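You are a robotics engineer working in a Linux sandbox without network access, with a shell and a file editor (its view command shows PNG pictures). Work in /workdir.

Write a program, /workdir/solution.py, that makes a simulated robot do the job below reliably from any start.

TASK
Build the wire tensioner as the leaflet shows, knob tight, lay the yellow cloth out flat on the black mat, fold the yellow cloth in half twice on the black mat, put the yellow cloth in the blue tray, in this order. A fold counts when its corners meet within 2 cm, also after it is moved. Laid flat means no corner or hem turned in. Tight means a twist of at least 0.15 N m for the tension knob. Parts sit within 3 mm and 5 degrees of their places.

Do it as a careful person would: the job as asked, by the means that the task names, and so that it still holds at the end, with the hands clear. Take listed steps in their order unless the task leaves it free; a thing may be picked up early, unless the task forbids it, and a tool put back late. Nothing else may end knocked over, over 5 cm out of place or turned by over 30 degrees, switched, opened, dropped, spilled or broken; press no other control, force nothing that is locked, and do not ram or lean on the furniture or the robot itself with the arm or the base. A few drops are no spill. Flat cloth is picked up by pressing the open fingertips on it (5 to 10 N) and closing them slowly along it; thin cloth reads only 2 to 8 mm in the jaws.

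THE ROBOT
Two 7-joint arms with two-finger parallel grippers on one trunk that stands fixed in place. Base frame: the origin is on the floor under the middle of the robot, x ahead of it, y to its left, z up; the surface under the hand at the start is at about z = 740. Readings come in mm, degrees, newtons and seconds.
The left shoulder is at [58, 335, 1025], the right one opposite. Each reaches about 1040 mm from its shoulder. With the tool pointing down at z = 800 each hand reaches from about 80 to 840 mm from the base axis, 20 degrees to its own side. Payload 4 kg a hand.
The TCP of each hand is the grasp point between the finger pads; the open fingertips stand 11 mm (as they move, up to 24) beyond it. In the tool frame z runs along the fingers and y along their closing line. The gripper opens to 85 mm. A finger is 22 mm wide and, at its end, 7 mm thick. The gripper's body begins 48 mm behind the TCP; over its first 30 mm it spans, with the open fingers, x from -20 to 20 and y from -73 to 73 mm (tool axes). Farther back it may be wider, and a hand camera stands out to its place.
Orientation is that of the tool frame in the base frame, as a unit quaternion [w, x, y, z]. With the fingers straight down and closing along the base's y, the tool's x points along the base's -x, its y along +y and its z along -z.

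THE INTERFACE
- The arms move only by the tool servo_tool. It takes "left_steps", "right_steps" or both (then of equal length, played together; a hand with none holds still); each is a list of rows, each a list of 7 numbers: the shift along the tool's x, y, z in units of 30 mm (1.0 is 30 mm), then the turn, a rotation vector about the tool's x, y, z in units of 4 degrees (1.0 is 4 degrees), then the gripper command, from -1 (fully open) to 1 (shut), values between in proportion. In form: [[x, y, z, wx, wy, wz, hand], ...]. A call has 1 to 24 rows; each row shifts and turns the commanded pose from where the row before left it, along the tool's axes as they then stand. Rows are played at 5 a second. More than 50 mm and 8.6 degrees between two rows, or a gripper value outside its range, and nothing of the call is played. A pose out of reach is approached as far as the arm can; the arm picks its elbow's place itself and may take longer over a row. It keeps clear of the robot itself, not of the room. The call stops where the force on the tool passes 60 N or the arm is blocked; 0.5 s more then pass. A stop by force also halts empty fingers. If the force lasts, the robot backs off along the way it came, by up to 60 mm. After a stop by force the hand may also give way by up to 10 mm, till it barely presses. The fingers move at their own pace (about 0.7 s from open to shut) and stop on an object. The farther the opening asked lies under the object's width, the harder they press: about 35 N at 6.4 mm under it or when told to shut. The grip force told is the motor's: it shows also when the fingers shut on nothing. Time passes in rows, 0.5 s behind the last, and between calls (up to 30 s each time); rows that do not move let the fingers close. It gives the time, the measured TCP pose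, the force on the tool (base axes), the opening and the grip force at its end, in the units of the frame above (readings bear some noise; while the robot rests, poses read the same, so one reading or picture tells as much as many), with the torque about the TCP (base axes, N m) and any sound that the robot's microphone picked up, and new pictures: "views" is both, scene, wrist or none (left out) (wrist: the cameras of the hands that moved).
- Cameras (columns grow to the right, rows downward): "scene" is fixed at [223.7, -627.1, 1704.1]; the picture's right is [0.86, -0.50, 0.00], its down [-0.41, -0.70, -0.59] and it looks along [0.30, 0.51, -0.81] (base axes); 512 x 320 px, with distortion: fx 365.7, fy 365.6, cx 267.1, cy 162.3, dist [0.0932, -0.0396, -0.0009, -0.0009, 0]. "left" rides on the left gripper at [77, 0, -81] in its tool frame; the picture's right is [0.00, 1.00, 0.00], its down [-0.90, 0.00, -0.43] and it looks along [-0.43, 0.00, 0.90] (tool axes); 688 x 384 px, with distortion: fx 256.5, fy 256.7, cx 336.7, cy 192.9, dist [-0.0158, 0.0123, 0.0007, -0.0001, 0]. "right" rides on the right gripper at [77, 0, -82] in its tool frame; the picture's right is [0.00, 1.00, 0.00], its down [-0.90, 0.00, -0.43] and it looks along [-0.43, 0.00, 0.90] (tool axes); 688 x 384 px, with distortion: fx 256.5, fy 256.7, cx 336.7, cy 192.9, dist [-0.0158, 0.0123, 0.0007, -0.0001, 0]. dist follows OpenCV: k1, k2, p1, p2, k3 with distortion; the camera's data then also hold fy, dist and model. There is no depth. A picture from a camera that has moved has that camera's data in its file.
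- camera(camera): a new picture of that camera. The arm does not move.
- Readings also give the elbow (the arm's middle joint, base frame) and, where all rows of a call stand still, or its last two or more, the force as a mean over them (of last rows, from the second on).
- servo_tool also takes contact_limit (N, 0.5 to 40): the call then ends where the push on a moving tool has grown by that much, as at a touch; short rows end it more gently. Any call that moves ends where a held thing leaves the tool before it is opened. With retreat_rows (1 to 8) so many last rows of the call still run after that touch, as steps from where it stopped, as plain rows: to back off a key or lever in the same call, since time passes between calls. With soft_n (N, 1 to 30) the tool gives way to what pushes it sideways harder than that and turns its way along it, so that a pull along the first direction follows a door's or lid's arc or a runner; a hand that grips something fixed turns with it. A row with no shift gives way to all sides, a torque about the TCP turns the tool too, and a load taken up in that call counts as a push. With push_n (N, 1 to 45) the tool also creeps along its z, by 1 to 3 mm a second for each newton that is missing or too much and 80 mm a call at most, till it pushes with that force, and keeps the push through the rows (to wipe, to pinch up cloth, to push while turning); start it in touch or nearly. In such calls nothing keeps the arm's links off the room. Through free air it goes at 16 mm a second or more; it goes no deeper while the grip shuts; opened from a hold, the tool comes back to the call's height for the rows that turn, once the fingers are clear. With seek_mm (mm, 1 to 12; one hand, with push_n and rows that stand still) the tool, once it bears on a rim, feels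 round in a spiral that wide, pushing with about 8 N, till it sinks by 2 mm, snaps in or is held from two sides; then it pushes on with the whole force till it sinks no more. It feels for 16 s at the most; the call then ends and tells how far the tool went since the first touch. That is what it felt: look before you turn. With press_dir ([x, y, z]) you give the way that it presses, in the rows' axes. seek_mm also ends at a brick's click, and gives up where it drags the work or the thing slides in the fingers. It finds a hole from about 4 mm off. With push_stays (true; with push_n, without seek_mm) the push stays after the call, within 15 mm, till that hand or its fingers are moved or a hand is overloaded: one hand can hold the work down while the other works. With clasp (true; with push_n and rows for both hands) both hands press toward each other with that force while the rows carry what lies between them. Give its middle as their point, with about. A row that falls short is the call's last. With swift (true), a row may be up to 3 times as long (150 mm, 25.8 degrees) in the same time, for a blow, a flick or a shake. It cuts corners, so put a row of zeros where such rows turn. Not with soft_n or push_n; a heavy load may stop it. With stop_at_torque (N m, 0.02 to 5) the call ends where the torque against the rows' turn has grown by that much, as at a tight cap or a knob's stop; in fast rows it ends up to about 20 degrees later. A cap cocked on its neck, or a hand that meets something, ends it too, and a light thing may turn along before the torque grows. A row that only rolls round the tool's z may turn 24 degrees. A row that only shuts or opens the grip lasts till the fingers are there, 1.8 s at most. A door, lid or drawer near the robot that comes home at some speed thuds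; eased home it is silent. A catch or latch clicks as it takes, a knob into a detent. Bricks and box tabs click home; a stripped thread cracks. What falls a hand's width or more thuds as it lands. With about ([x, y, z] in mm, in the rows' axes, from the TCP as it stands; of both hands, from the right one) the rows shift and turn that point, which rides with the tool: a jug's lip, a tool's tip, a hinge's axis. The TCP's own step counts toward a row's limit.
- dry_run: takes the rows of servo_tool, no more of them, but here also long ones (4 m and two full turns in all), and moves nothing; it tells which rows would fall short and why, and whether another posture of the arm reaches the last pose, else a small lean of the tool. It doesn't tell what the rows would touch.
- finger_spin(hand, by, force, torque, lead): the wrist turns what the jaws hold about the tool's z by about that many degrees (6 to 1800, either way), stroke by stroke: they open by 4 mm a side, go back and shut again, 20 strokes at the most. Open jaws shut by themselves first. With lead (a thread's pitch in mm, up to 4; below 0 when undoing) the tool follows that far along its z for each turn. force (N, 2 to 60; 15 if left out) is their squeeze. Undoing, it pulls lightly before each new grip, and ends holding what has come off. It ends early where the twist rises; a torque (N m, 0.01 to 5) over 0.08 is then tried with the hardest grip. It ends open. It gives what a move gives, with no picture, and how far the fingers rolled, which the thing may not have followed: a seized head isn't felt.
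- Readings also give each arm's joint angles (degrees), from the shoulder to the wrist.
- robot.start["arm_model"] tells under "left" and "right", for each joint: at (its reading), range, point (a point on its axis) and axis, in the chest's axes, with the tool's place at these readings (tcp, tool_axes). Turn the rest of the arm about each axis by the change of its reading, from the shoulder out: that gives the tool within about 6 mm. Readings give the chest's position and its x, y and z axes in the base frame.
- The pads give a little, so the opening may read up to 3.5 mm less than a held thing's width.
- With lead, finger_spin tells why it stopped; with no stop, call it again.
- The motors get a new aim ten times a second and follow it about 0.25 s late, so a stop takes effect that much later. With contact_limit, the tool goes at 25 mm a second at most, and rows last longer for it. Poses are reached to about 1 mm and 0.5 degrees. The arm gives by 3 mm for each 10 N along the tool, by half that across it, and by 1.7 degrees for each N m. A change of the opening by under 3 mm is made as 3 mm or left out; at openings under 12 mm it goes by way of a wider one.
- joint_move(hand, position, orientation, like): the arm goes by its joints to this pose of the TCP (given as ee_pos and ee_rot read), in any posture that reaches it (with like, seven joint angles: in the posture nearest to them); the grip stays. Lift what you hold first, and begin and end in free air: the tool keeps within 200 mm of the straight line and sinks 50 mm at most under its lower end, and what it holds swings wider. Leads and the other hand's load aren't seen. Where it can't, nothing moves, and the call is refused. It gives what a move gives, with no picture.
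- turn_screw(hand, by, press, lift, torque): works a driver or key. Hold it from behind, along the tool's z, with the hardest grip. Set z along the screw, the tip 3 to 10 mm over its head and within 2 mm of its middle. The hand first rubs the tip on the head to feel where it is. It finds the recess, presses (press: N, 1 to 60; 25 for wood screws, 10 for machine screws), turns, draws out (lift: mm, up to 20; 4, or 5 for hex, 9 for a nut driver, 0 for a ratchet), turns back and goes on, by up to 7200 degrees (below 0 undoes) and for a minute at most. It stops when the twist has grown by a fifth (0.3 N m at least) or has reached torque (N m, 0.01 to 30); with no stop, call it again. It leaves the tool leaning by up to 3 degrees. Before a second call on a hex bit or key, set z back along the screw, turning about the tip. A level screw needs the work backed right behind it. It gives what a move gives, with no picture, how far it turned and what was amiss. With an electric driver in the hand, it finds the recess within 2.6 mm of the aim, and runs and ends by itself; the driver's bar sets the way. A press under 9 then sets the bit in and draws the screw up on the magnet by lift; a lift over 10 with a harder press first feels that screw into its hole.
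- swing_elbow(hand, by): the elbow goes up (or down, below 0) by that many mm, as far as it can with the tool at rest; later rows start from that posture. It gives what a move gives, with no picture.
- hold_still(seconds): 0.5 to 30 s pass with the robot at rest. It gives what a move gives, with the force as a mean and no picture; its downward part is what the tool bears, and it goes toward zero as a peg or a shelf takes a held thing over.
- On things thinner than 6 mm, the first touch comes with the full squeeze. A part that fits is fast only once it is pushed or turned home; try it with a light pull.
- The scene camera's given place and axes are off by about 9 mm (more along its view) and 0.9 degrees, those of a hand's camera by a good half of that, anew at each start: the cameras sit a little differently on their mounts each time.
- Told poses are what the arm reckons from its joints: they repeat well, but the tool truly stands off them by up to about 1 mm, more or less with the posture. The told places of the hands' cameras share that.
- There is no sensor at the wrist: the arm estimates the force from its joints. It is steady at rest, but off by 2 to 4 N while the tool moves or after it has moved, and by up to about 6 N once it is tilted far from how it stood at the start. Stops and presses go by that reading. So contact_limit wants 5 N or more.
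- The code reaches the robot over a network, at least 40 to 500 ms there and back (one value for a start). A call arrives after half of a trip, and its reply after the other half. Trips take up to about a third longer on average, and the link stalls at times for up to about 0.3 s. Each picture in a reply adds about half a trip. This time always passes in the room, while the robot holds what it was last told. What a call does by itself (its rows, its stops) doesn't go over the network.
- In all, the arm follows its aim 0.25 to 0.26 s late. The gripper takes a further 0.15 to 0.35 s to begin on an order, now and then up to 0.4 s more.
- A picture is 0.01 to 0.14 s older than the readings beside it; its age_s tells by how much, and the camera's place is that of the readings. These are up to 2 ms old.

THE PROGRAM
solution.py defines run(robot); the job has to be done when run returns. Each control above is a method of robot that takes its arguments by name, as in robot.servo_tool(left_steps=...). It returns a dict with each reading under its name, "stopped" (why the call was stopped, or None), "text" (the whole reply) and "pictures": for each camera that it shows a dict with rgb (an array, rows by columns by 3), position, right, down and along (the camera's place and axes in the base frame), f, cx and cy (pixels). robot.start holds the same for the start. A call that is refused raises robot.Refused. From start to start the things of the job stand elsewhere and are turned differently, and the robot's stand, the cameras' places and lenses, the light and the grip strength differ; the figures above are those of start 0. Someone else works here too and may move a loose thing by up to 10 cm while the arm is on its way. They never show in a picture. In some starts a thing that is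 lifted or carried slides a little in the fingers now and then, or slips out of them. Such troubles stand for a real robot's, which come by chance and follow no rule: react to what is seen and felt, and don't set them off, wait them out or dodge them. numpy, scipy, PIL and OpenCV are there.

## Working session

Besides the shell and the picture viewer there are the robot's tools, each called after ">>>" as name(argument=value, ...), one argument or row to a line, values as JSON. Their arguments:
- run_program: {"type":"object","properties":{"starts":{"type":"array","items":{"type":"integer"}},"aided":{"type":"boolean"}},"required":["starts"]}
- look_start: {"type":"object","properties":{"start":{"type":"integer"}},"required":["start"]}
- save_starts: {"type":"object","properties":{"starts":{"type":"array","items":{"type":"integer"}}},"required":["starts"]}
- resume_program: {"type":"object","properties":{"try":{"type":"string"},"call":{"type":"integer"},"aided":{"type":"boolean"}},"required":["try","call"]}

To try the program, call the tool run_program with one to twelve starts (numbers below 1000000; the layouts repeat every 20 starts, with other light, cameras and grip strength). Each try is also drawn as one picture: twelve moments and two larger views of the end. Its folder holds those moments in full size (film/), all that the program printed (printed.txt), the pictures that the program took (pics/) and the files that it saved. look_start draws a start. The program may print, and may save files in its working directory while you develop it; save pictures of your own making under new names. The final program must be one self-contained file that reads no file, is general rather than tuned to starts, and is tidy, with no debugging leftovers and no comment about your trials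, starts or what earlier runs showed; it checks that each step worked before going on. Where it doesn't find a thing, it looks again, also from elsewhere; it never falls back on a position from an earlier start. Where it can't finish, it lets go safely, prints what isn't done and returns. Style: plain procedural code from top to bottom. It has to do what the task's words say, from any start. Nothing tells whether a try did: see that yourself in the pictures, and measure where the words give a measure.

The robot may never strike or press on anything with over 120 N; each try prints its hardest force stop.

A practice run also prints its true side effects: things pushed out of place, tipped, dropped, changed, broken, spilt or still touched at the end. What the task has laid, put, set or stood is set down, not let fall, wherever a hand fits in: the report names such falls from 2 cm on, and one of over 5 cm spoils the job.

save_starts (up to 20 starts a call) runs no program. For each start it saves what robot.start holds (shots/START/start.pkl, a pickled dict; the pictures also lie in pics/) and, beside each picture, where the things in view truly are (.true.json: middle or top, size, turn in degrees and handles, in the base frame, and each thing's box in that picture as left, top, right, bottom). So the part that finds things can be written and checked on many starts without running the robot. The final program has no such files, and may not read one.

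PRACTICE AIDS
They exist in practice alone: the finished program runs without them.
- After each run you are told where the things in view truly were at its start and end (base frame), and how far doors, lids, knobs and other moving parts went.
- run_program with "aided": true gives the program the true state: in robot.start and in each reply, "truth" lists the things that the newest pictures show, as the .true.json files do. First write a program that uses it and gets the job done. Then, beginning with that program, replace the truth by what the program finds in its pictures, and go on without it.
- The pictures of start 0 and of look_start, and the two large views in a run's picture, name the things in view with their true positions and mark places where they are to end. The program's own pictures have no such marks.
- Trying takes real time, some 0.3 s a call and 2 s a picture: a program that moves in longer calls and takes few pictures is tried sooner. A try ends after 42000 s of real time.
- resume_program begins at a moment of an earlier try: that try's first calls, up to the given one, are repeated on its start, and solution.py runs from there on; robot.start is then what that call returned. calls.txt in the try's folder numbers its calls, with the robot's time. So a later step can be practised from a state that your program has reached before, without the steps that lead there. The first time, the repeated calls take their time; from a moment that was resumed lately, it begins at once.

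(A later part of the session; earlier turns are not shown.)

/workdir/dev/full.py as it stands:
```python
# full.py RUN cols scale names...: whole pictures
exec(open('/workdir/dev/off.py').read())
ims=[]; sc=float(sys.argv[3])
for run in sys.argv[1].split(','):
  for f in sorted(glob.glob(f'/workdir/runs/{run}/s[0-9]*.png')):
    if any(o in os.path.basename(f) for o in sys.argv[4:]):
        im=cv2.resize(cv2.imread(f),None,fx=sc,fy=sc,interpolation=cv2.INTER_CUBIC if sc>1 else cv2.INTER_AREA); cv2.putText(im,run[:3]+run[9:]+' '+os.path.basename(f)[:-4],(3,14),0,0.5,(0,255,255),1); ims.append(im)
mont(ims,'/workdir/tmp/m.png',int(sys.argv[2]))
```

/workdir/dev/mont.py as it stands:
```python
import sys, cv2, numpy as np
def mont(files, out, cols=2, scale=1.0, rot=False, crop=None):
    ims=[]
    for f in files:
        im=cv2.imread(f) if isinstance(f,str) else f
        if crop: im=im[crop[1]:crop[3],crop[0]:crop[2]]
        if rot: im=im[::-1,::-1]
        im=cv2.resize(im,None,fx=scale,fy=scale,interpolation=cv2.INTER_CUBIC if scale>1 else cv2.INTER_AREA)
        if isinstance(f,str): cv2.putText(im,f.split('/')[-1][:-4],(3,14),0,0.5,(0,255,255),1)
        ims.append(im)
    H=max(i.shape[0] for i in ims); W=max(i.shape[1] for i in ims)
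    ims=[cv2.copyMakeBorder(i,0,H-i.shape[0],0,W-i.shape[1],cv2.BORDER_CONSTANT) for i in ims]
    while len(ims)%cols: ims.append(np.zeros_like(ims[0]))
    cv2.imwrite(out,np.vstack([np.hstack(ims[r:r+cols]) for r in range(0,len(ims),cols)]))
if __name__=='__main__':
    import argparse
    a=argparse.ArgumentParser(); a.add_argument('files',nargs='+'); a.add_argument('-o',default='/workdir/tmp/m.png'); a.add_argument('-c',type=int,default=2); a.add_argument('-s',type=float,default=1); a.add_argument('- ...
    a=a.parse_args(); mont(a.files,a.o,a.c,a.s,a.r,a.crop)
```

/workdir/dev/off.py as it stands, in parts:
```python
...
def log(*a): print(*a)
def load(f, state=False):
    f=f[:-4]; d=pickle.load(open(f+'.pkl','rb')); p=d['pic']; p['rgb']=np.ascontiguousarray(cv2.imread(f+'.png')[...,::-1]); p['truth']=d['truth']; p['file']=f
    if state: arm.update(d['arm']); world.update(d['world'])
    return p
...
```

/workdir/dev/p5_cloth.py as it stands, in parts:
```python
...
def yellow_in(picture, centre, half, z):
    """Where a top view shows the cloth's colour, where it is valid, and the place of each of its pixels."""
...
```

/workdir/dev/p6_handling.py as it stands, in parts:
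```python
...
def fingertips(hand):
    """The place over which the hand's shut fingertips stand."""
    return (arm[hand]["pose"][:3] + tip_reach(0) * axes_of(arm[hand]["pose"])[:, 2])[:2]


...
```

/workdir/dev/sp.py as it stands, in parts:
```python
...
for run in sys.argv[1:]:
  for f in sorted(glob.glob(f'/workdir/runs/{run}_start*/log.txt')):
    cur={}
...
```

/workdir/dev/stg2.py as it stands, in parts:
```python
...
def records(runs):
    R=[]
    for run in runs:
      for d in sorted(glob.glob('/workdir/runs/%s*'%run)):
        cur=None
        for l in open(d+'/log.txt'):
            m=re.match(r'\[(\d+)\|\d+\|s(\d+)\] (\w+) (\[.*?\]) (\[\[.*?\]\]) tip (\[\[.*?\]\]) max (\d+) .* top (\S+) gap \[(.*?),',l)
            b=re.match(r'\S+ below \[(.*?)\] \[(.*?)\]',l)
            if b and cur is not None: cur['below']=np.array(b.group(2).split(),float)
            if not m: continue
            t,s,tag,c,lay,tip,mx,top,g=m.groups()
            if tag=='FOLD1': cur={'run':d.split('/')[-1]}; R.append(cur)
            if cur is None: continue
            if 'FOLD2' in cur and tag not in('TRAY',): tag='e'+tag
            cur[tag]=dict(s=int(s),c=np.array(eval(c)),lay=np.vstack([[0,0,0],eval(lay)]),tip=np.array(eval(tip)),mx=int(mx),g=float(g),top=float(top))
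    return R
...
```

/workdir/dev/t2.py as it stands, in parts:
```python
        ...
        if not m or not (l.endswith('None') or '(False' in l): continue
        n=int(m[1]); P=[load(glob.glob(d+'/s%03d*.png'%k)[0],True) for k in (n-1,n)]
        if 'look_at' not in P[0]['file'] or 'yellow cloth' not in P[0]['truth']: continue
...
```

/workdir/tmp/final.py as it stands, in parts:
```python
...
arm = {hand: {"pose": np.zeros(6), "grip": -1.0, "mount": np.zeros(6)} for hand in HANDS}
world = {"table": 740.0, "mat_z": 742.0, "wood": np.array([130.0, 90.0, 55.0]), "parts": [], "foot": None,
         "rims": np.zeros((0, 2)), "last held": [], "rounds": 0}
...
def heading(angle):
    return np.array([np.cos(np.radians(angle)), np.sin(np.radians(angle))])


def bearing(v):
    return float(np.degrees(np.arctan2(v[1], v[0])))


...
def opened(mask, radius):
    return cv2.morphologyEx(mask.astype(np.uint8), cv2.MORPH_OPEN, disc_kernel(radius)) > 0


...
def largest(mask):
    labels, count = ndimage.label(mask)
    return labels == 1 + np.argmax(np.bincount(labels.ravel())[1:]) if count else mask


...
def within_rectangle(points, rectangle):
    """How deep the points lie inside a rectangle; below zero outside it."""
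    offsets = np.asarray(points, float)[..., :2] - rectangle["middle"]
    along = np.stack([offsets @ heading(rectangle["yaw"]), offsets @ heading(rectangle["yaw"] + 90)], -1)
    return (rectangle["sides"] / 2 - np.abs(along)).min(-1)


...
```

```bash
cd /workdir/dev; python3 - <<'E'
from PIL import Image, ImageDraw
import glob
L=[('122_start138',s) for s in ('s294','s295','s296','s297','s299')]+[('122_start138',s) for s in ('s104','s105','s106','s107','s109')]+[('122_start138',s) for s in ('s169','s170','s171','s172','s174')]
W=Image.new('RGB',(5*360,3*330))
for i,(r,s) in enumerate(L):
    f=glob.glob(f'/workdir/runs/{r}/{s}*.png')[0]
    im=Image.open(f).convert('RGB').crop((217,70,457,290)).resize((360,330),Image.LANCZOS)
    ImageDraw.Draw(im).text((2,2),f.split('/')[-1],fill=(255,0,0))
    W.paste(im,(360*(i%5),330*(i//5)))
W.save('/workdir/tmp/m.png')
E
grep -E "MET|below|TIPS" /workdir/runs/122_start142/log.txt | cut -c1-170; grep -E "MET|below|TIPS" /workdir/runs/122_start149/log.txt | cut -c1-170 | head -8;  grep -E "MET|TIPS" /workdir/runs/122_start150/log.txt | cut -c1-170 | head -8
```

```text
[622|1175|s87] TIPS2 [597, -116, 744] [[0, 0, 1], [20, -338, 0], [16, -340, -1]] tip [[110, 241, -293], [106, 239, -294]] max 340 open 0.53 top 758.0 gap [85.1, 0.0]
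[656|1265|s93] below [ 597.4 -116. ] [596.4 -86. ]
[659|1278|s94] below [596.4 -86. ] [596.4 -81. ]
[660|1287|s95] below [596.4 -81. ] [597.4 -79. ]
[685|1376|s98] below [597.4 -79. ] [598.4 -85. ]
[709|1397|s104] TIPS9 [598, -91, 743] [[1, -1, 2], [9, 1, 3], [8, -6, 5]] tip [[105, 557, -290], [104, 550, -288]] max 11 open 0.28 top 762.0 gap [85.1, 0.0]
[709|1397|s104] MET 11 seen 9.2 with bottom 11.0 covered [7.4 8.6] bottom err [ 2. -7.]
[789|1558|s121] TIPS8 [426, 365, 745] [[2, 0, 2], [10, -1, 3], [3, -7, 4]] tip [[-3, -88, -35], [-10, -94, -34]] max 11 open 0.27 top 769.0 gap [0.0, 85.1]
[789|1558|s121] MET 11 seen 8.8 with bottom 11.1 covered [7.4 8.6] bottom err [-0. -4.]
[1196|2145|s198] TIPS3 [598, -114, 743] [[-1, 0, 2], [-22, -336, 1], [-24, -338, 0]] tip [[133, 227, -293], [132, 226, -294]] max 339 open 0.52 top 762.0 gap [85.1, 0.0]
[1230|2226|s204] below [ 597.9 -113.3] [591.9 -96.3]
[1232|2238|s205] below [591.9 -96.3] [593.9 -93.3]
[1234|2245|s206] below [593.9 -93.3] [593.9 -94.3]
[1251|2309|s209] below [593.9 -94.3] [592.9 -99.3]
[1290|2350|s218] TIPS14 [594, -100, 743] [[-2, 2, 2], [-2, -1, 3], [4, -11, 8]] tip [[152, 549, -290], [158, 540, -285]] max 15 open 0.27 top 768.0 gap [85.1, 0.0]
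[1290|2350|s218] MET 15 seen 14.0 with bottom 41.5 covered [-1.3 41. ] bottom err [  6. -41.]
[1604|2871|s251] TIPS5 [597, -112, 743] [[-1, 3, 4], [21, -337, 1], [15, -337, 0]] tip [[109, 239, -292], [103, 239, -293]] max 341 open 0.53 top 757.0 gap [85.1, 0.0]
[1641|2979|s257] below [ 597.6 -114.9] [597.6 -87.9]
[1644|2993|s258] below [597.6 -87.9] [597.6 -81.9]
[1646|3001|s259] below [597.6 -81.9] [596.6 -81.9]
[1661|3053|s262] below [596.6 -81.9] [599.6 -79.9]
[1682|3073|s268] TIPS7 [600, -76, 743] [[1, 4, 2], [1, 8, 3], [-2, 4, 5]] tip [[101, 549, -290], [98, 544, -288]] max 9 open 0.28 top 762.0 gap [84.8, 0.0]
[1682|3073|s268] MET 9 seen 7.7 with bottom 39.0 covered [-2.9 38.6] bottom err [  3. -30.]
[787|1397|s97] TIPS4 [599, -181, 743] [[-1, 4, 2], [17, -339, 0], [11, -338, 0]] tip [[93, 305, -293], [86, 305, -293]] max 343 open 0.53 top 757.0 gap [84.7, 0.0]
[825|1489|s103] below [ 600.2 -184.3] [ 600.2 -159.3]
[828|1503|s104] below [ 600.2 -159.3] [ 600.2 -155.3]
[830|1512|s105] below [ 600.2 -155.3] [ 600.2 -155.3]
[858|1611|s108] below [ 600.2 -155.3] [ 596.2 -154.3]
[886|1642|s114] TIPS12 [597, -166, 743] [[2, 2, 2], [8, 12, 2], [6, 1, 6]] tip [[86, 640, -290], [85, 629, -286]] max 14 open 0.28 top 764.0 gap [84.7, 0.0]
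[886|1642|s114] MET 14 seen 12.7 with bottom 25.5 covered [ 5.5 25. ] bottom err [  1. -13.]
[1151|2110|s141] TIPS3 [597, -180, 744] [[1, 1, 2], [-15, -337, 5], [-17, -338, 3]] tip [[124, 294, -285], [122, 294, -287]] max 339 open 0.52 top 762.0 gap [85.3, 0.0]
[1048|1634|s124] TIPS6 [599, -29, 743] [[2, -3, 1], [15, -338, 3], [12, -340, 0]] tip [[136, 155, -290], [133, 154, -293]] max 340 open 0.52 top 760.0 gap [85.2, 0.0]
[1130|1828|s141] TIPS13 [603, -8, 743] [[1, -3, 1], [4, 0, 7], [7, -12, 7]] tip [[134, 475, -285], [137, 463, -285]] max 15 open 0.28 top 767.0 gap [85.2, 0.0]
[1130|1828|s141] MET 15 seen 13.2 with bottom 14.3 covered [13.1  5.9] bottom err [-4. -3.]
[1227|2019|s158] TIPS18 [424, 369, 745] [[3, -3, 1], [6, -8, 4], [0, -23, 6]] tip [[-11, -86, -34], [-17, -101, -32]] max 24 open 0.28 top 767.0 gap [0.0, 85.2]
[1227|2019|s158] MET 24 seen 18.0 with bottom 18.0 covered [13.1  5.9] bottom err [ 1. -7.]
[1635|2726|s193] TIPS5 [598, -27, 743] [[-3, 1, 1], [19, -335, 2], [15, -338, 1]] tip [[131, 159, -291], [127, 156, -292]] max 340 open 0.53 top 758.0 gap [85.2, 0.0]
[1761|2947|s216] TIPS18 [597, -12, 743] [[-1, 2, 1], [6, -6, 7], [5, -13, 8]] tip [[120, 474, -286], [119, 466, -285]] max 18 open 0.28 top 764.0 gap [84.8, 0.0]
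[1761|2947|s216] MET 18 seen 18.9 with bottom 18.9 covered [6.3 8.4] bottom err [ 1. -5.]
```

View /workdir/tmp/m.png

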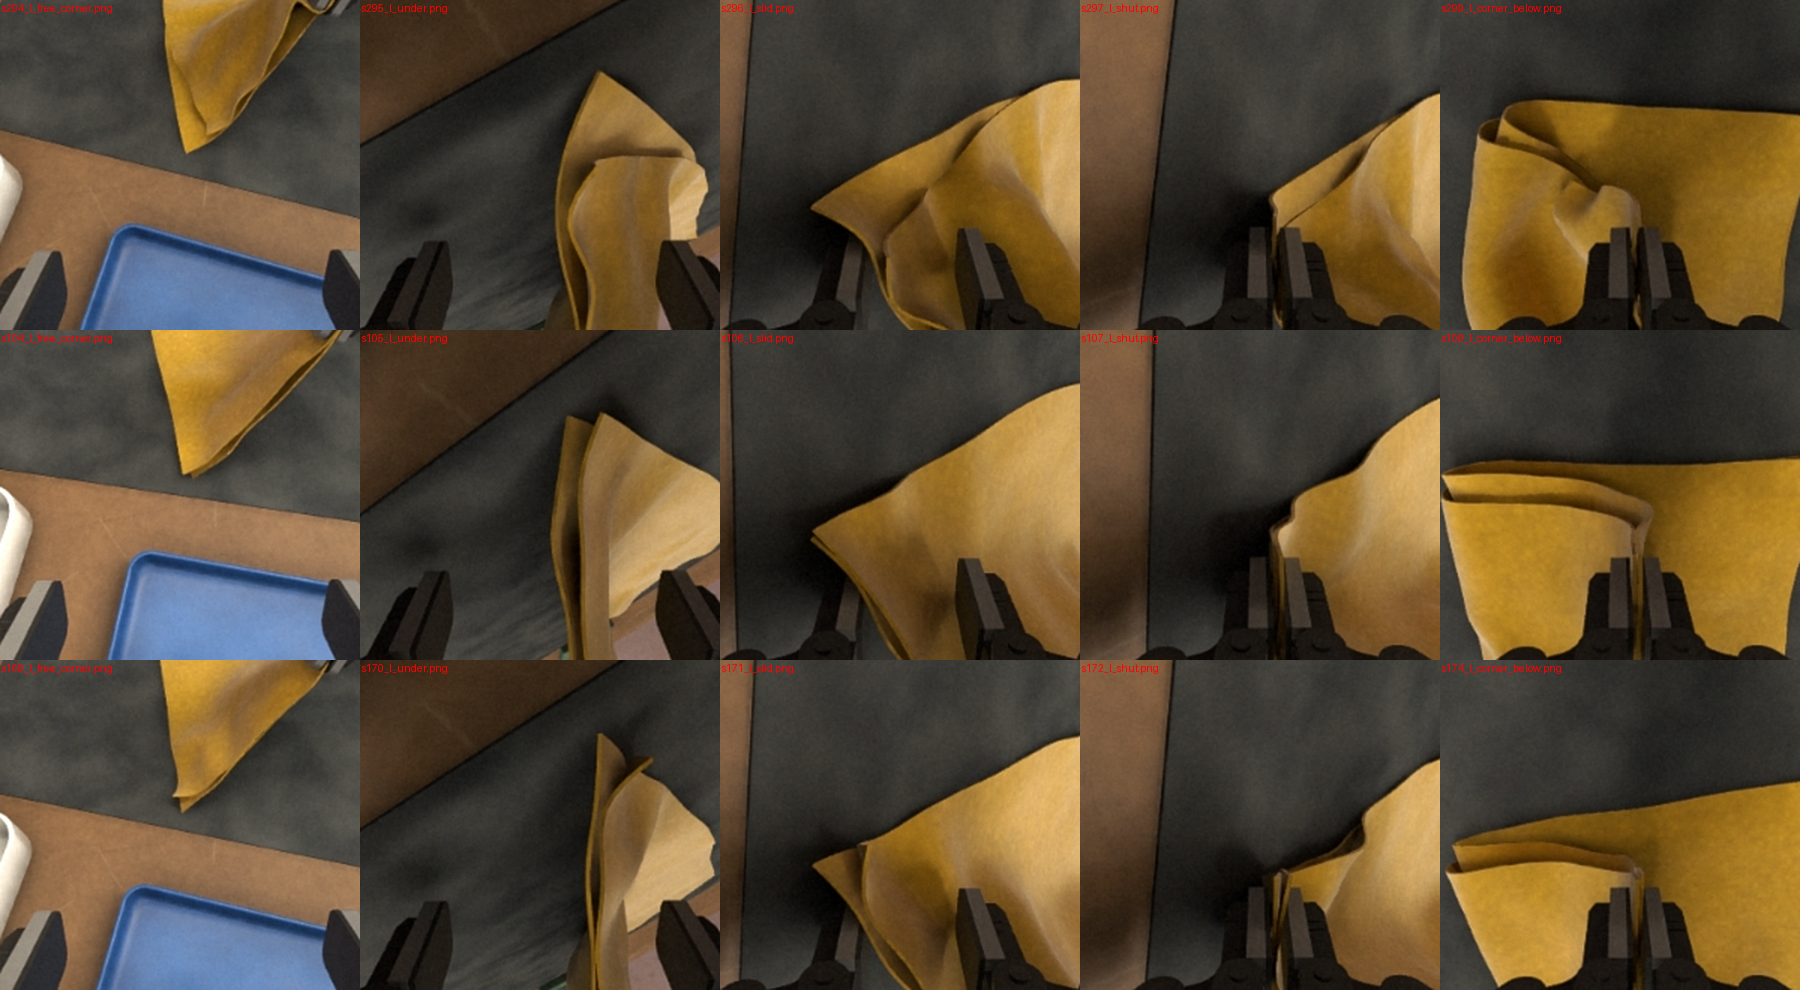

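```bash
cd /workdir/dev; ls /workdir/runs/122_start142 | grep png | sed -n '262,269p' | tr '\n' ' '; python3 full.py 122_start142 3 0.9 s262 s264 s265 s266 s267 s268 s216 s217 s218; grep -E "\|s(26[2-8])\]" /workdir/runs/122_start142/log.txt | cut -c1-200
```

```text
s261_r_opened.png s262_l_corner_below.png s263_l_opened.png s264_l_look_at_mat.png s265_r_look_at_mat.png s266_r_corner_views.png s267_r_corner_views.png s268_r_corner_views.png [1661|3053|s262] below [596.6 -81.9] [599.6 -79.9]
[1661|3053|s262] lean [600, -76, 743] [[0, 4, 4], [1, -22, 38], [-2, -24, 36]] tip [[29, 6, 28], [26, 5, 26]] max 44 open 0.28 top 783.0 gap [2.9, 30.4]
[1662|3058|s263] opened [600, -76, 743] [[1, 5, 4], [-1, 3, 25], [-4, 0, 25]] tip [[28, 17, 13], [24, 14, 13]] max 25 open 0.27 top 770.0 gap [30.1, 30.4]
[1671|3064|s265] FOLD2 [600, -76, 743] [[1, 4, 2], [1, 8, 3], [-2, 4, 5]] tip [[-12, 309, -255], [-15, 304, -253]] max 9 open 0.28 top 762.0 gap [84.8, 85.1]
[1671|3064|s265] folded? [  -0.6 -172.     3.7 -167.6] 0.519
[1671|3064|s265] folded? [  -0.6 -172.     3.7 -167.6] 0.519
[1671|3064|s265] packet? [158. 179.] 0.259
[1682|3073|s268] TIPS7 [600, -76, 743] [[1, 4, 2], [1, 8, 3], [-2, 4, 5]] tip [[101, 549, -290], [98, 544, -288]] max 9 open 0.28 top 762.0 gap [84.8, 0.0]
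[1682|3073|s268] MET 9 seen 7.7 with bottom 39.0 covered [-2.9 38.6] bottom err [  3. -30.]
```

View /workdir/tmp/m.png

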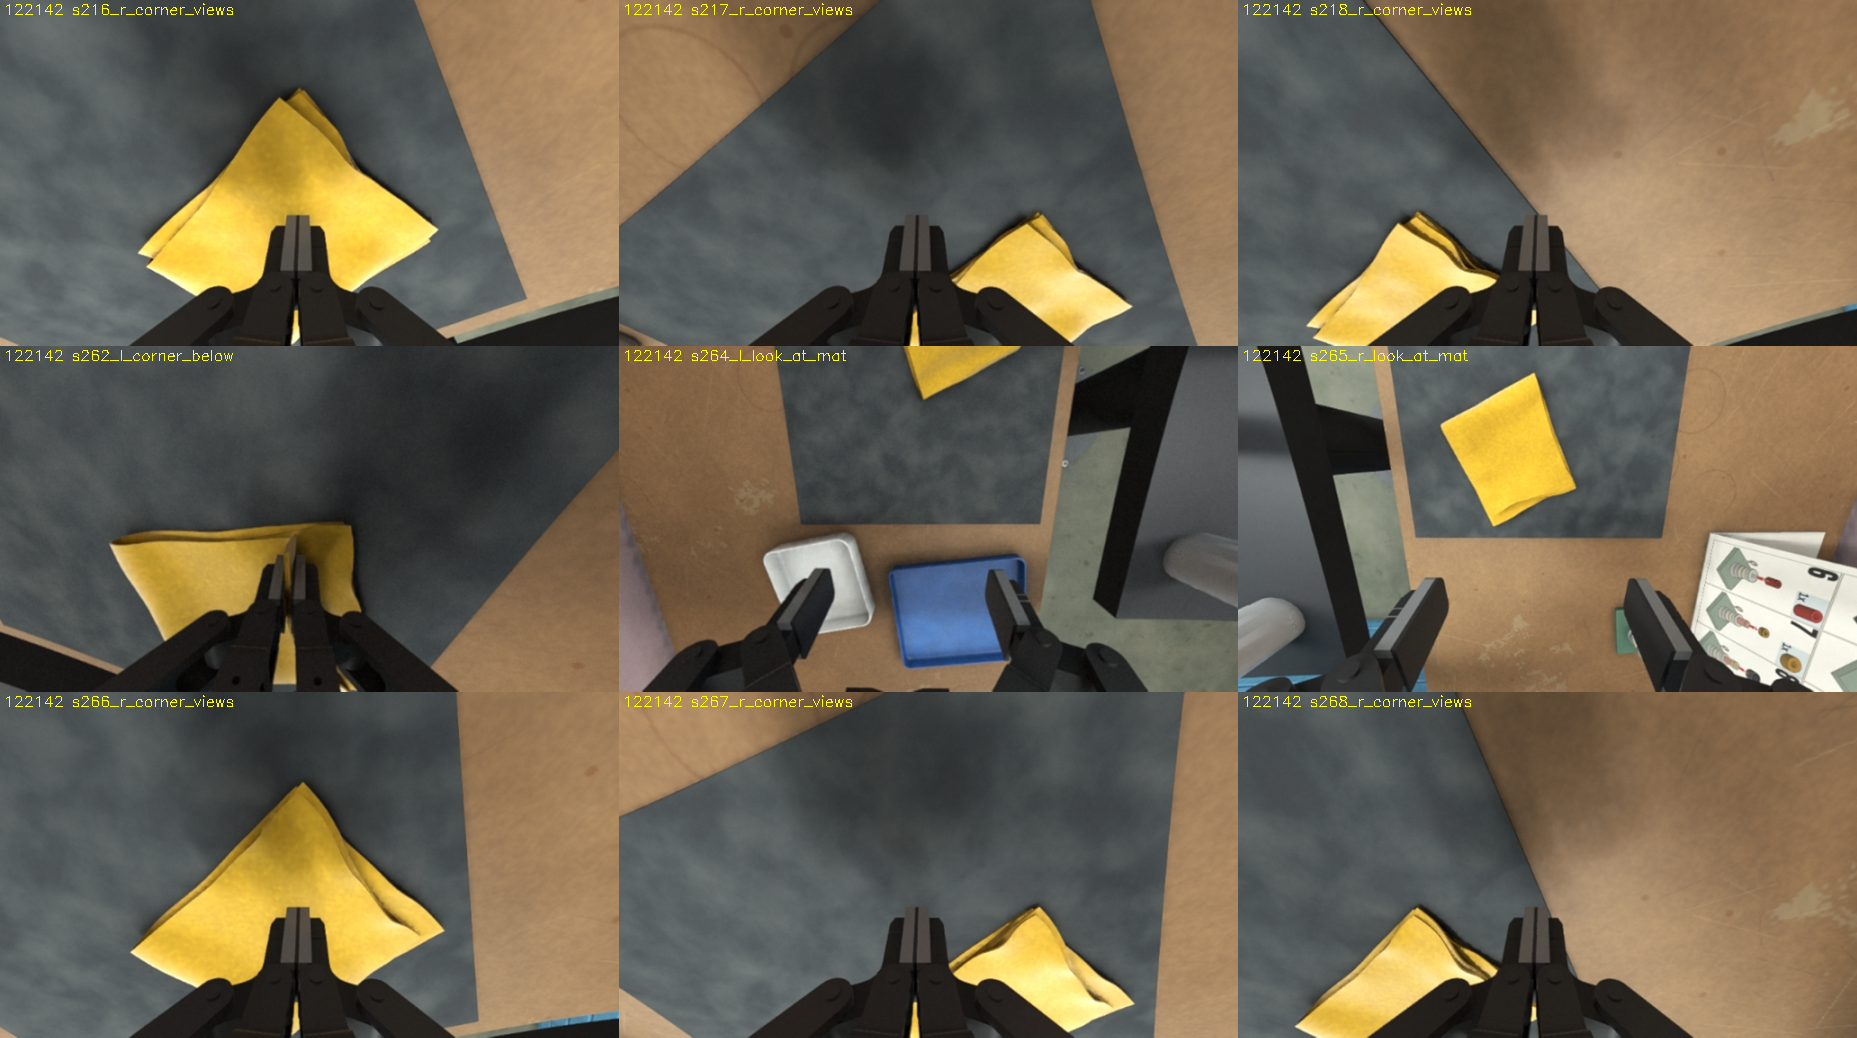

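```bash
cd /workdir/dev; cat p5_cloth.py | sed -n 1,75p; cat off.py
```

```text
# ---------------------------------------------------------------- seeing the cloth

LONG_SIDE, SHORT_SIDE = 340.0, 300.0


def yellow_in(picture, centre, half, z):
    """Where a top view shows the cloth's colour, where it is valid, and the place of each of its pixels."""
    rgb, valid, origin = top_view(picture, centre, half, z)
    places = origin + np.moveaxis(np.indices(valid.shape), 0, -1)
    red, green, blue = np.moveaxis(blur(rgb, 0.7) + 4, -1, 0)
    wood = world["wood"] + 4
    yellower = green - blue * wood[1] / wood[2]
    yellow = (yellower > 0.08 * green) & (ndimage.maximum_filter(yellower, 5) > 0.2 * green) & (green - blue > 15)
    warm = (red - blue > 0.25 * red) & (red - blue > 15) & (within_rectangle(places, world["mat"]) > 5)
    past_blur = red - blue > 0.35 * ndimage.maximum_filter(red - blue, 5)
    return (yellow | warm) & past_blur & (red > green) & valid, valid, places


def cloth_in(pictures, centre, half, height=1.0):
    """The outline of the cloth, each spot taken from the nearest camera that sees it; None if there is hardly any."""
    yellow, nearest = False, np.inf
    for picture in pictures:
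        seen, valid, places = yellow_in(picture, centre, half, world["mat_z"] + height)
        away = np.where(valid, np.linalg.norm(places - picture["position"][:2], axis=-1), np.inf)
        yellow, nearest = np.where(away < nearest, seen, yellow), np.minimum(away, nearest)
    patch = largest(closed(opened(yellow, 1), 3))
    return outline_of(patch, places[0, 0]) if patch.sum() > 2500 else None


def area_of(outline):
    return cv2.contourArea(np.float32(outline))


def share_of(outline):
    """How much of the open cloth's area the outline takes in."""
    return area_of(outline) / LONG_SIDE / SHORT_SIDE


def outline_of(patch, origin):
    """Points a millimetre apart round a patch, anticlockwise."""
    points = max(cv2.findContours(np.uint8(patch), cv2.RETR_EXTERNAL, cv2.CHAIN_APPROX_NONE)[0], key=len)[:, 0, ::-1]
    points = ndimage.gaussian_filter1d(points + origin, 1.5, axis=0, mode="wrap")
    if cv2.contourArea(np.float32(points), oriented=True) < 0:
        points = points[::-1]
    points = np.vstack([points, points[:1]])
    run = np.append(0, np.cumsum(np.linalg.norm(np.diff(points, axis=0), axis=1)))
    return np.column_stack([np.interp(np.arange(0, run[-1], 1.0), run, points[:, k]) for k in (0, 1)])


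def tips_of(outline, span=22):
    """The places that are pointed over this span, each with how much it looks like a corner of the cloth lying flat (0 to 1)."""
    ahead, behind = np.roll(outline, -span, 0) - outline, np.roll(outline, span, 0) - outline
    angles = np.degrees(np.angle((behind @ [1, 1j]) / (ahead @ [1, 1j]))) % 360
    tips = []
    for index in np.flatnonzero((angles < 130) & (angles == ndimage.minimum_filter1d(angles, 2 * span + 1, mode="wrap"))):
        sides, middles, crooked = [], [], 0.0
        for way in (1, -1):
            points = outline.take(index + way * np.arange(span - 17, span + 23), 0, mode="wrap")
            _, spread, axes = np.linalg.svd(points - points.mean(0), full_matrices=False)
            sides.append(axes[0] * np.sign(axes[0] @ (points[-1] - points[0])))
            middles.append(points.mean(0))
            crooked += spread[1] / np.sqrt(len(points))
        angle = (bearing(sides[1]) - bearing(sides[0])) % 360
        run = np.linalg.lstsq(np.column_stack([sides[0], -sides[1]]), middles[1] - middles[0], rcond=None)[0]
        blunt = np.linalg.norm(outline - middles[0] - run[0] * sides[0], axis=1).min()
        doubt = (max(angle - 95, 0) / 15) ** 2 + (max(80 - angle, 0) / 50) ** 2 + (max(blunt - 2, 0) / 8) ** 2 + (crooked / 3) ** 2
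        tips.append({"at": outline[index], "index": index, "angle": angle, "blunt": blunt, "score": 1 / (1 + doubt),
                     "inward": unit(unit(ahead[index]) + unit(behind[index]))})
    return tips


def all_tips_of(outline):
    """The outline's sharp tips, and its blunt ones where no sharp one is near."""
# offline helpers: exec(open('/workdir/dev/off.py').read())
import glob, pickle, os, sys, time
sys.path.insert(0,'/workdir/dev')
for _f in sorted(glob.glob('/workdir/dev/p[0-9]*.py')): exec(compile(open(_f).read(),_f,'exec'))
from mont import mont
np.set_printoptions(precision=2, suppress=True, linewidth=200)
def log(*a): print(*a)
def load(f, state=False):
    f=f[:-4]; d=pickle.load(open(f+'.pkl','rb')); p=d['pic']; p['rgb']=np.ascontiguousarray(cv2.imread(f+'.png')[...,::-1]); p['truth']=d['truth']; p['file']=f
    if state: arm.update(d['arm']); world.update(d['world'])
    return p
def pics(run, pat, state=False): return [load(f,state) for f in sorted(glob.glob(f'/workdir/runs/{run}/s[0-9]*{pat}*.png'))]
def bgr(a): return np.ascontiguousarray(np.clip(a,0,255).astype(np.uint8)[...,::-1])
import json
def start_pic(i,h='right'):
    s=pickle.load(open(f'/workdir/shots/{i}/start.pkl','rb')); p=dict(s['pictures'][h]); p.update(hand=h,gap=85.,file=f'shots/{i}')
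    T={}
    for x in json.load(open(f'/workdir/shots/{i}/pics/000_{h}.true.json'))['things']: T.setdefault(x['name'],[]).append(x)
    p['truth']=T; return p
def calib(r):
    for h in HANDS: arm[h]['mount']=np.zeros(6)
    world['mat']=find_mat(pics(r,'wide'))
    for h in HANDS: arm[h]['mount']=fit_mount(pics(r,h[0]+'_cal')+pics(r,h[0]+'_wide'))[0]
def fused(P, z=742.5, half=290, scale=1.0):
    c=world['mat']['middle']; out=0; tot=0
    for p in P:
        rgb,v,o=top_view(p,c,half,z,scale); g=o+scale*np.moveaxis(np.indices(v.shape),0,-1)
        w=v*np.exp(-np.linalg.norm(g-p['position'][:2],axis=-1)/3).astype(np.float64); out=out+rgb*w[...,None]; tot=tot+w
    im=bgr(out/(tot[...,None]+1e-300))
    T=[p['truth']['yellow cloth'][0] for p in P if 'yellow cloth' in p['truth']]
    if T:
        for i,k in enumerate(T[-1]['own_corners']):
            q=((np.array(k[:2])-o)/scale)[::-1].round().astype(int); cv2.circle(im,tuple(map(int,q)),4,(255,0,255),1); cv2.putText(im,str(i),(int(q[0])+5,int(q[1])),0,0.45,(255,255,0),1)
        cv2.putText(im,P[0]['file'].split('runs/')[1][:16]+' %.2f'%T[-1]['lies_open'],(3,14),0,0.5,(0,255,255),1)
    return im,o
```

```bash
cd /workdir/dev; cat > cb.py <<'E'
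exec(open('/workdir/dev/off.py').read())
import re,ast
_cf=clear_of_fingers
def clear_of_fingers(p): return np.ones(p['rgb'].shape[:2],np.float32) if p['gap'] is None else _cf(p)
ims=[]
for run in sys.argv[1:]:
  for f in sorted(glob.glob(f'/workdir/runs/{run}_start*/log.txt')):
    L=open(f).read().split('\n')
    for i,l in enumerate(L):
        m=re.match(r'\[\d+\|\d+\|s(\d+)\] lean (\[[^\]]*\]) (\[\[.*?\]\])',l)
        if not m: continue
        near=np.array([float(v) for v in re.search(r'below \[(.*?)\]',L[i-1])[1].split()])
        p=load(glob.glob(f[:-7]+'s%03d*.png'%int(m[1]))[0],True)
        far=heading(arm['left']['pose'][3]-180); way=heading(bearing(far)-90); R=np.array([far,way])
        l1=np.array(ast.literal_eval(m[2]))[:2]; l2=np.array(ast.literal_eval(m[3]))[0]
        f2=[re.match(r'.*FOLD2 (\[[^\]]*\]) (\[\[.*?\]\])',x) for x in L[i:i+8]]; f2=[x for x in f2 if x]
        out=[]
        for q in (p,dict(p,gap=None)):
            yellow,_,places=yellow_in(q,near,75,world['mat_z']+2)
            pts=places[largest(opened(yellow,1)&((places-fingertips('left'))@way>15)&(within_rectangle(places,world['mat'])>-8))]
            out.append((len(pts),(R@(pts[np.argmax(pts@(far+way))]-l1)).round().astype(int).tolist() if len(pts) else None))
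        print(f.split('/')[3],m[1],'L1-tip',(R@(l1-fingertips('left'))).round(),'L2',l2,out,'moved',f2 and (R@(np.array(ast.literal_eval(f2[0][1]))[:2]-l1)).round(), f2 and f2[0][2].replace(' ',''))
E
python3 cb.py 122 121 | cut -c1-190
```

```text
122_start134 111 L1-tip [24. 30.] L2 [ 2 -1  1] [(121, [-1, -1]), (909, [-1, -1])] moved [2. 1.] [[2,-3,1],[-6,5,9],[-6,-4,11]]
122_start134 170 L1-tip [23. 39.] L2 [-3 -4 -1] [(515, [0, 1]), (2028, [0, 1])] moved [0. 2.] [[-4,-3,-1],[-1,-11,7],[-8,-8,2]]
122_start138 113 L1-tip [23. 33.] L2 [-2 -3  2] [(266, [1, -1]), (743, [1, -1])] moved [1. 3.] [[-2,-4,2],[0,2,3],[0,-4,5]]
122_start138 178 L1-tip [24. 34.] L2 [1 4 1] [(667, [0, 4]), (1611, [0, 4])] moved [0. 0.] [[2,5,1],[-4,-7,4],[1,-9,11]]
122_start138 303 L1-tip [33. 30.] L2 [ 2 -1  2] [(459, [-1, -1]), (1214, [-1, -1])] moved [1. 1.] [[2,-3,5],[-28,-1,0],[-8,-5,7]]
122_start139 205 L1-tip [24. 37.] L2 [-3 -4  2] [(397, [0, 0]), (1168, [0, 0])] moved [1. 0.] [[-1,-5,2],[-1,-8,6],[-5,-10,20]]
122_start139 303 L1-tip [24. 38.] L2 [-2 -4 10] [(452, [0, -1]), (1278, [0, -1])] moved [-0.  3.] [[-2,-2,2],[-1,-4,9],[-6,-8,20]]
122_start140 108 L1-tip [24. 31.] L2 [1 2 1] [(113, [1, 0]), (1518, [1, 0])] moved [2. 0.] [[2,1,2],[-3,8,2],[-2,1,6]]
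122_start140 177 L1-tip [33. 33.] L2 [  5 -11   4] [(376, [-1, -1]), (1767, [-1, -1])] moved [0. 0.] [[6,-11,2],[-96,-86,6],[1,-7,3]]
122_start141 94 L1-tip [24. 37.] L2 [-4 -2  2] [(292, [0, -1]), (1054, [0, -1])] moved [1. 2.] [[-3,-2,2],[0,8,3],[1,6,5]]
122_start142 98 L1-tip [21. 42.] L2 [ 1 -1  2] [(131, [0, -1]), (2001, [0, -1])] moved [-1.  4.] [[1,-1,2],[9,1,3],[8,-6,5]]
122_start142 209 L1-tip [21. 41.] L2 [-2  1  3] [(77, [0, -2]), (1605, [0, -2])] moved [1. 0.] [[-2,1,3],[-4,-2,12],[1,-12,15]]
122_start142 262 L1-tip [28. 29.] L2 [0 4 4] [(13, [-1, 4]), (1598, [-1, 4])] moved [0. 0.] [[1,4,2],[1,8,3],[-2,4,5]]
122_start144 173 L1-tip [24. 33.] L2 [-1  0  2] [(307, [-1, 0]), (1000, [-1, 0])] moved [-0.  2.] [[0,0,2],[-3,3,3],[-4,-2,8]]
122_start144 311 L1-tip [26. 36.] L2 [-6 -4 -2] [(581, [-1, 0]), (1589, [-1, 0])] moved [] []
122_start145 240 L1-tip [25. 37.] L2 [-2 -4  7] [(480, [0, -1]), (1006, [0, -1])] moved [0. 0.] [[-1,-4,2],[-4,6,13],[-1,-4,7]]
122_start145 346 L1-tip [27. 34.] L2 [-1 -4  1] [(377, [-1, -1]), (904, [-1, -1])] moved [1. 3.] [[-1,-4,2],[-6,-1,5],[-4,-6,9]]
122_start149 108 L1-tip [23. 29.] L2 [1 2 4] [(114, [-2, 3]), (1307, [-2, 3])] moved [-3. 15.] [[2,2,2],[8,12,2],[6,1,6]]
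122_start149 152 L1-tip [25. 32.] L2 [0 1 1] [(121, [0, 0]), (1015, [0, 0])] moved [1. 3.] [[1,0,2],[0,4,2],[0,-4,4]]
122_start149 235 L1-tip [22. 37.] L2 [ 0 -2  1] [(221, [-1, 0]), (1673, [-1, 0])] moved [2. 0.] [[1,-2,1],[5,8,6],[5,-8,4]]
122_start150 135 L1-tip [23. 39.] L2 [ 1 -3  1] [(623, [-1, -2]), (1688, [-1, -2])] moved [ 3. -0.] [[1,-3,1],[4,0,7],[7,-12,7]]
122_start150 204 L1-tip [27. 35.] L2 [-3  2  1] [(541, [0, -2]), (1458, [0, -2])] moved [-1.  3.] [[-2,3,1],[6,-7,11],[3,-13,13]]
121_start124 97 L1-tip [20. 34.] L2 [ 0 -1  1] [(58, [0, -1]), (1030, [0, -1])] moved [1. 2.] [[1,-2,1],[1,0,3],[1,-5,5]]
121_start125 106 L1-tip [16. 41.] L2 [-3 -5  6] [(427, [-1, -1]), (1152, [-1, -1])] moved [1. 2.] [[-1,-4,2],[3,-1,5],[7,-11,3]]
121_start125 165 L1-tip [19. 41.] L2 [-1 -8  2] [(493, [0, 0]), (1116, [0, 0])] moved [0. 0.] [[1,-9,2],[3,4,3],[6,-12,5]]
121_start126 400 L1-tip [19. 35.] L2 [ 0 -3  2] [(16, [0, 0]), (1040, [0, 0])] moved [1. 1.] [[1,-3,1],[8,-3,5],[7,-9,15]]
121_start127 110 L1-tip [17. 41.] L2 [-1 -4  3] [(303, [1, -1]), (1186, [1, -1])] moved [0. 0.] [[0,-3,2],[4,0,3],[4,-10,5]]
121_start127 169 L1-tip [18. 41.] L2 [ 8 -6 15] [(386, [1, -1]), (1369, [1, -1])] moved [0. 5.] [[8,-3,3],[3,2,1],[3,-9,15]]
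121_start127 249 L1-tip [18. 26.] L2 [ 2 12  4] [(298, [1, 12]), (1089, [1, 12])] moved [-0.  2.] [[3,11,2],[4,2,3],[4,1,12]]
121_start128 94 L1-tip [15. 33.] L2 [ 5 -2  8] [(49, [3, -3]), (908, [3, -3])] moved [1. 0.] [[5,2,2],[10,10,3],[10,5,5]]
121_start128 151 L1-tip [20. 36.] L2 [3 4 6] [(374, [0, 3]), (1673, [0, 3])] moved [-0.  2.] [[3,4,4],[4,-6,3],[10,-11,10]]
121_start128 276 L1-tip [21. 40.] L2 [-2 -2  7] [(207, [1, -3]), (1180, [1, -3])] moved [0. 0.] [[-1,-1,4],[3,-4,8],[5,-6,9]]
121_start129 101 L1-tip [24. 37.] L2 [ -3 -13  -2] [(262, [-1, -1]), (1035, [-1, -1])] moved [-0.  3.] [[-2,-13,-1],[-3,-4,10],[1,-2,1]]
121_start129 183 L1-tip [15.  3.] L2 [3 5 1] [(0, None), (0, None)] moved [1. 2.] [[3,4,3],[4,34,1],[7,39,1]]
121_start129 241 L1-tip [24. 32.] L2 [-4 -3 11] [(266, [0, -1]), (1504, [0, -1])] moved [-0.  2.] [[0,-1,3],[2,13,5],[-1,0,7]]
121_start129 285 L1-tip [18. 39.] L2 [-2  0 10] [(370, [0, 0]), (1714, [0, 0])] moved [1. 0.] [[1,2,3],[12,-3,0],[5,-4,4]]
121_start130 103 L1-tip [27. 44.] L2 [-3 -2 -1] [(800, [0, 0]), (2078, [0, 0])] moved [-0.  1.] [[-3,-2,-1],[3,-13,13],[6,-14,2]]
121_start130 207 L1-tip [18. 41.] L2 [ 1 -3  2] [(328, [0, -1]), (1316, [0, -1])] moved [-0.  2.] [[1,-3,1],[5,3,1],[7,-10,6]]
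121_start130 289 L1-tip [19. 41.] L2 [ 2 -3 14] [(527, [-1, 1]), (1711, [-1, 1])] moved [0. 0.] [[5,-1,3],[5,15,6],[6,-11,4]]
121_start131 96 L1-tip [21. 35.] L2 [0 1 3] [(145, [0, -1]), (1171, [0, -1])] moved [-0.  2.] [[0,1,2],[3,0,3],[2,-7,5]]
121_start131 183 L1-tip [20. 36.] L2 [-5 -7 16] [(105, [1, -2]), (1151, [1, -2])] moved [-0.  2.] [[-3,-2,2],[3,7,5],[4,-7,4]]
121_start131 255 L1-tip [18. 36.] L2 [5 3 1] [(243, [5, 2]), (1374, [5, 2])] moved [0. 0.] [[6,3,1],[3,-3,3],[4,-6,8]]
121_start132 100 L1-tip [18. 37.] L2 [-1 -5  3] [(151, [-1, -1]), (1041, [-1, -1])] moved [-0.  2.] [[0,-6,2],[0,-4,4],[3,-12,5]]
121_start132 203 L1-tip [20. 40.] L2 [2 1 1] [(504, [1, 1]), (1648, [1, 1])] moved [0. 0.] [[2,0,2],[13,-14,1],[8,-17,5]]
121_start132 245 L1-tip [22. 39.] L2 [ 2 -4  0] [(362, [0, -1]), (1293, [0, -1])] moved [0. 0.] [[3,-5,-1],[1,-8,3],[2,-7,2]]
121_start132 320 L1-tip [21. 40.] L2 [-5 -8 -7] [(187, [-3, 0]), (1035, [-3, 0])] moved [1. 1.] [[-5,-9,-1],[4,-13,8],[2,-11,3]]
121_start133 94 L1-tip [19. 39.] L2 [-1 -5  1] [(188, [-1, 0]), (1058, [-1, 0])] moved [0. 6.] [[-1,-4,1],[2,7,4],[3,-8,4]]
121_start133 152 L1-tip [21. 32.] L2 [-3 -2 11] [(164, [-1, 0]), (1275, [-1, 0])] moved [-1.  5.] [[2,0,4],[8,10,1],[4,-2,8]]
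121_start133 282 L1-tip [25. 37.] L2 [-3 -6 11] [(442, [-1, 1]), (1748, [-1, 1])] moved [-1.  3.] [[1,-3,3],[-2,19,0],[-2,-1,5]]
121_start136 88 L1-tip [10. 45.] L2 [-1 -5  3] [(338, [0, -1]), (1125, [0, -1])] moved [1. 2.] [[0,-6,2],[12,-8,12],[13,-15,19]]
121_start136 277 L1-tip [19. 32.] L2 [0 6 1] [(270, [1, 5]), (946, [1, 5])] moved [-0.  1.] [[1,6,1],[0,0,3],[2,-3,7]]
121_start137 108 L1-tip [21. 31.] L2 [1 2 2] [(302, [-1, 4]), (1362, [-1, 4])] moved [1. 1.] [[1,2,2],[3,7,3],[2,-4,5]]
121_start137 193 L1-tip [16. 38.] L2 [0 4 3] [(416, [-1, 5]), (1579, [-1, 5])] moved [0. 3.] [[0,3,3],[9,-1,0],[6,-9,12]]
121_start137 273 L1-tip [ 14. -21.] L2 [15  7  2] [(0, None), (0, None)] moved [-0.  1.] [[15,7,2],[4,53,0],[3,59,0]]
```

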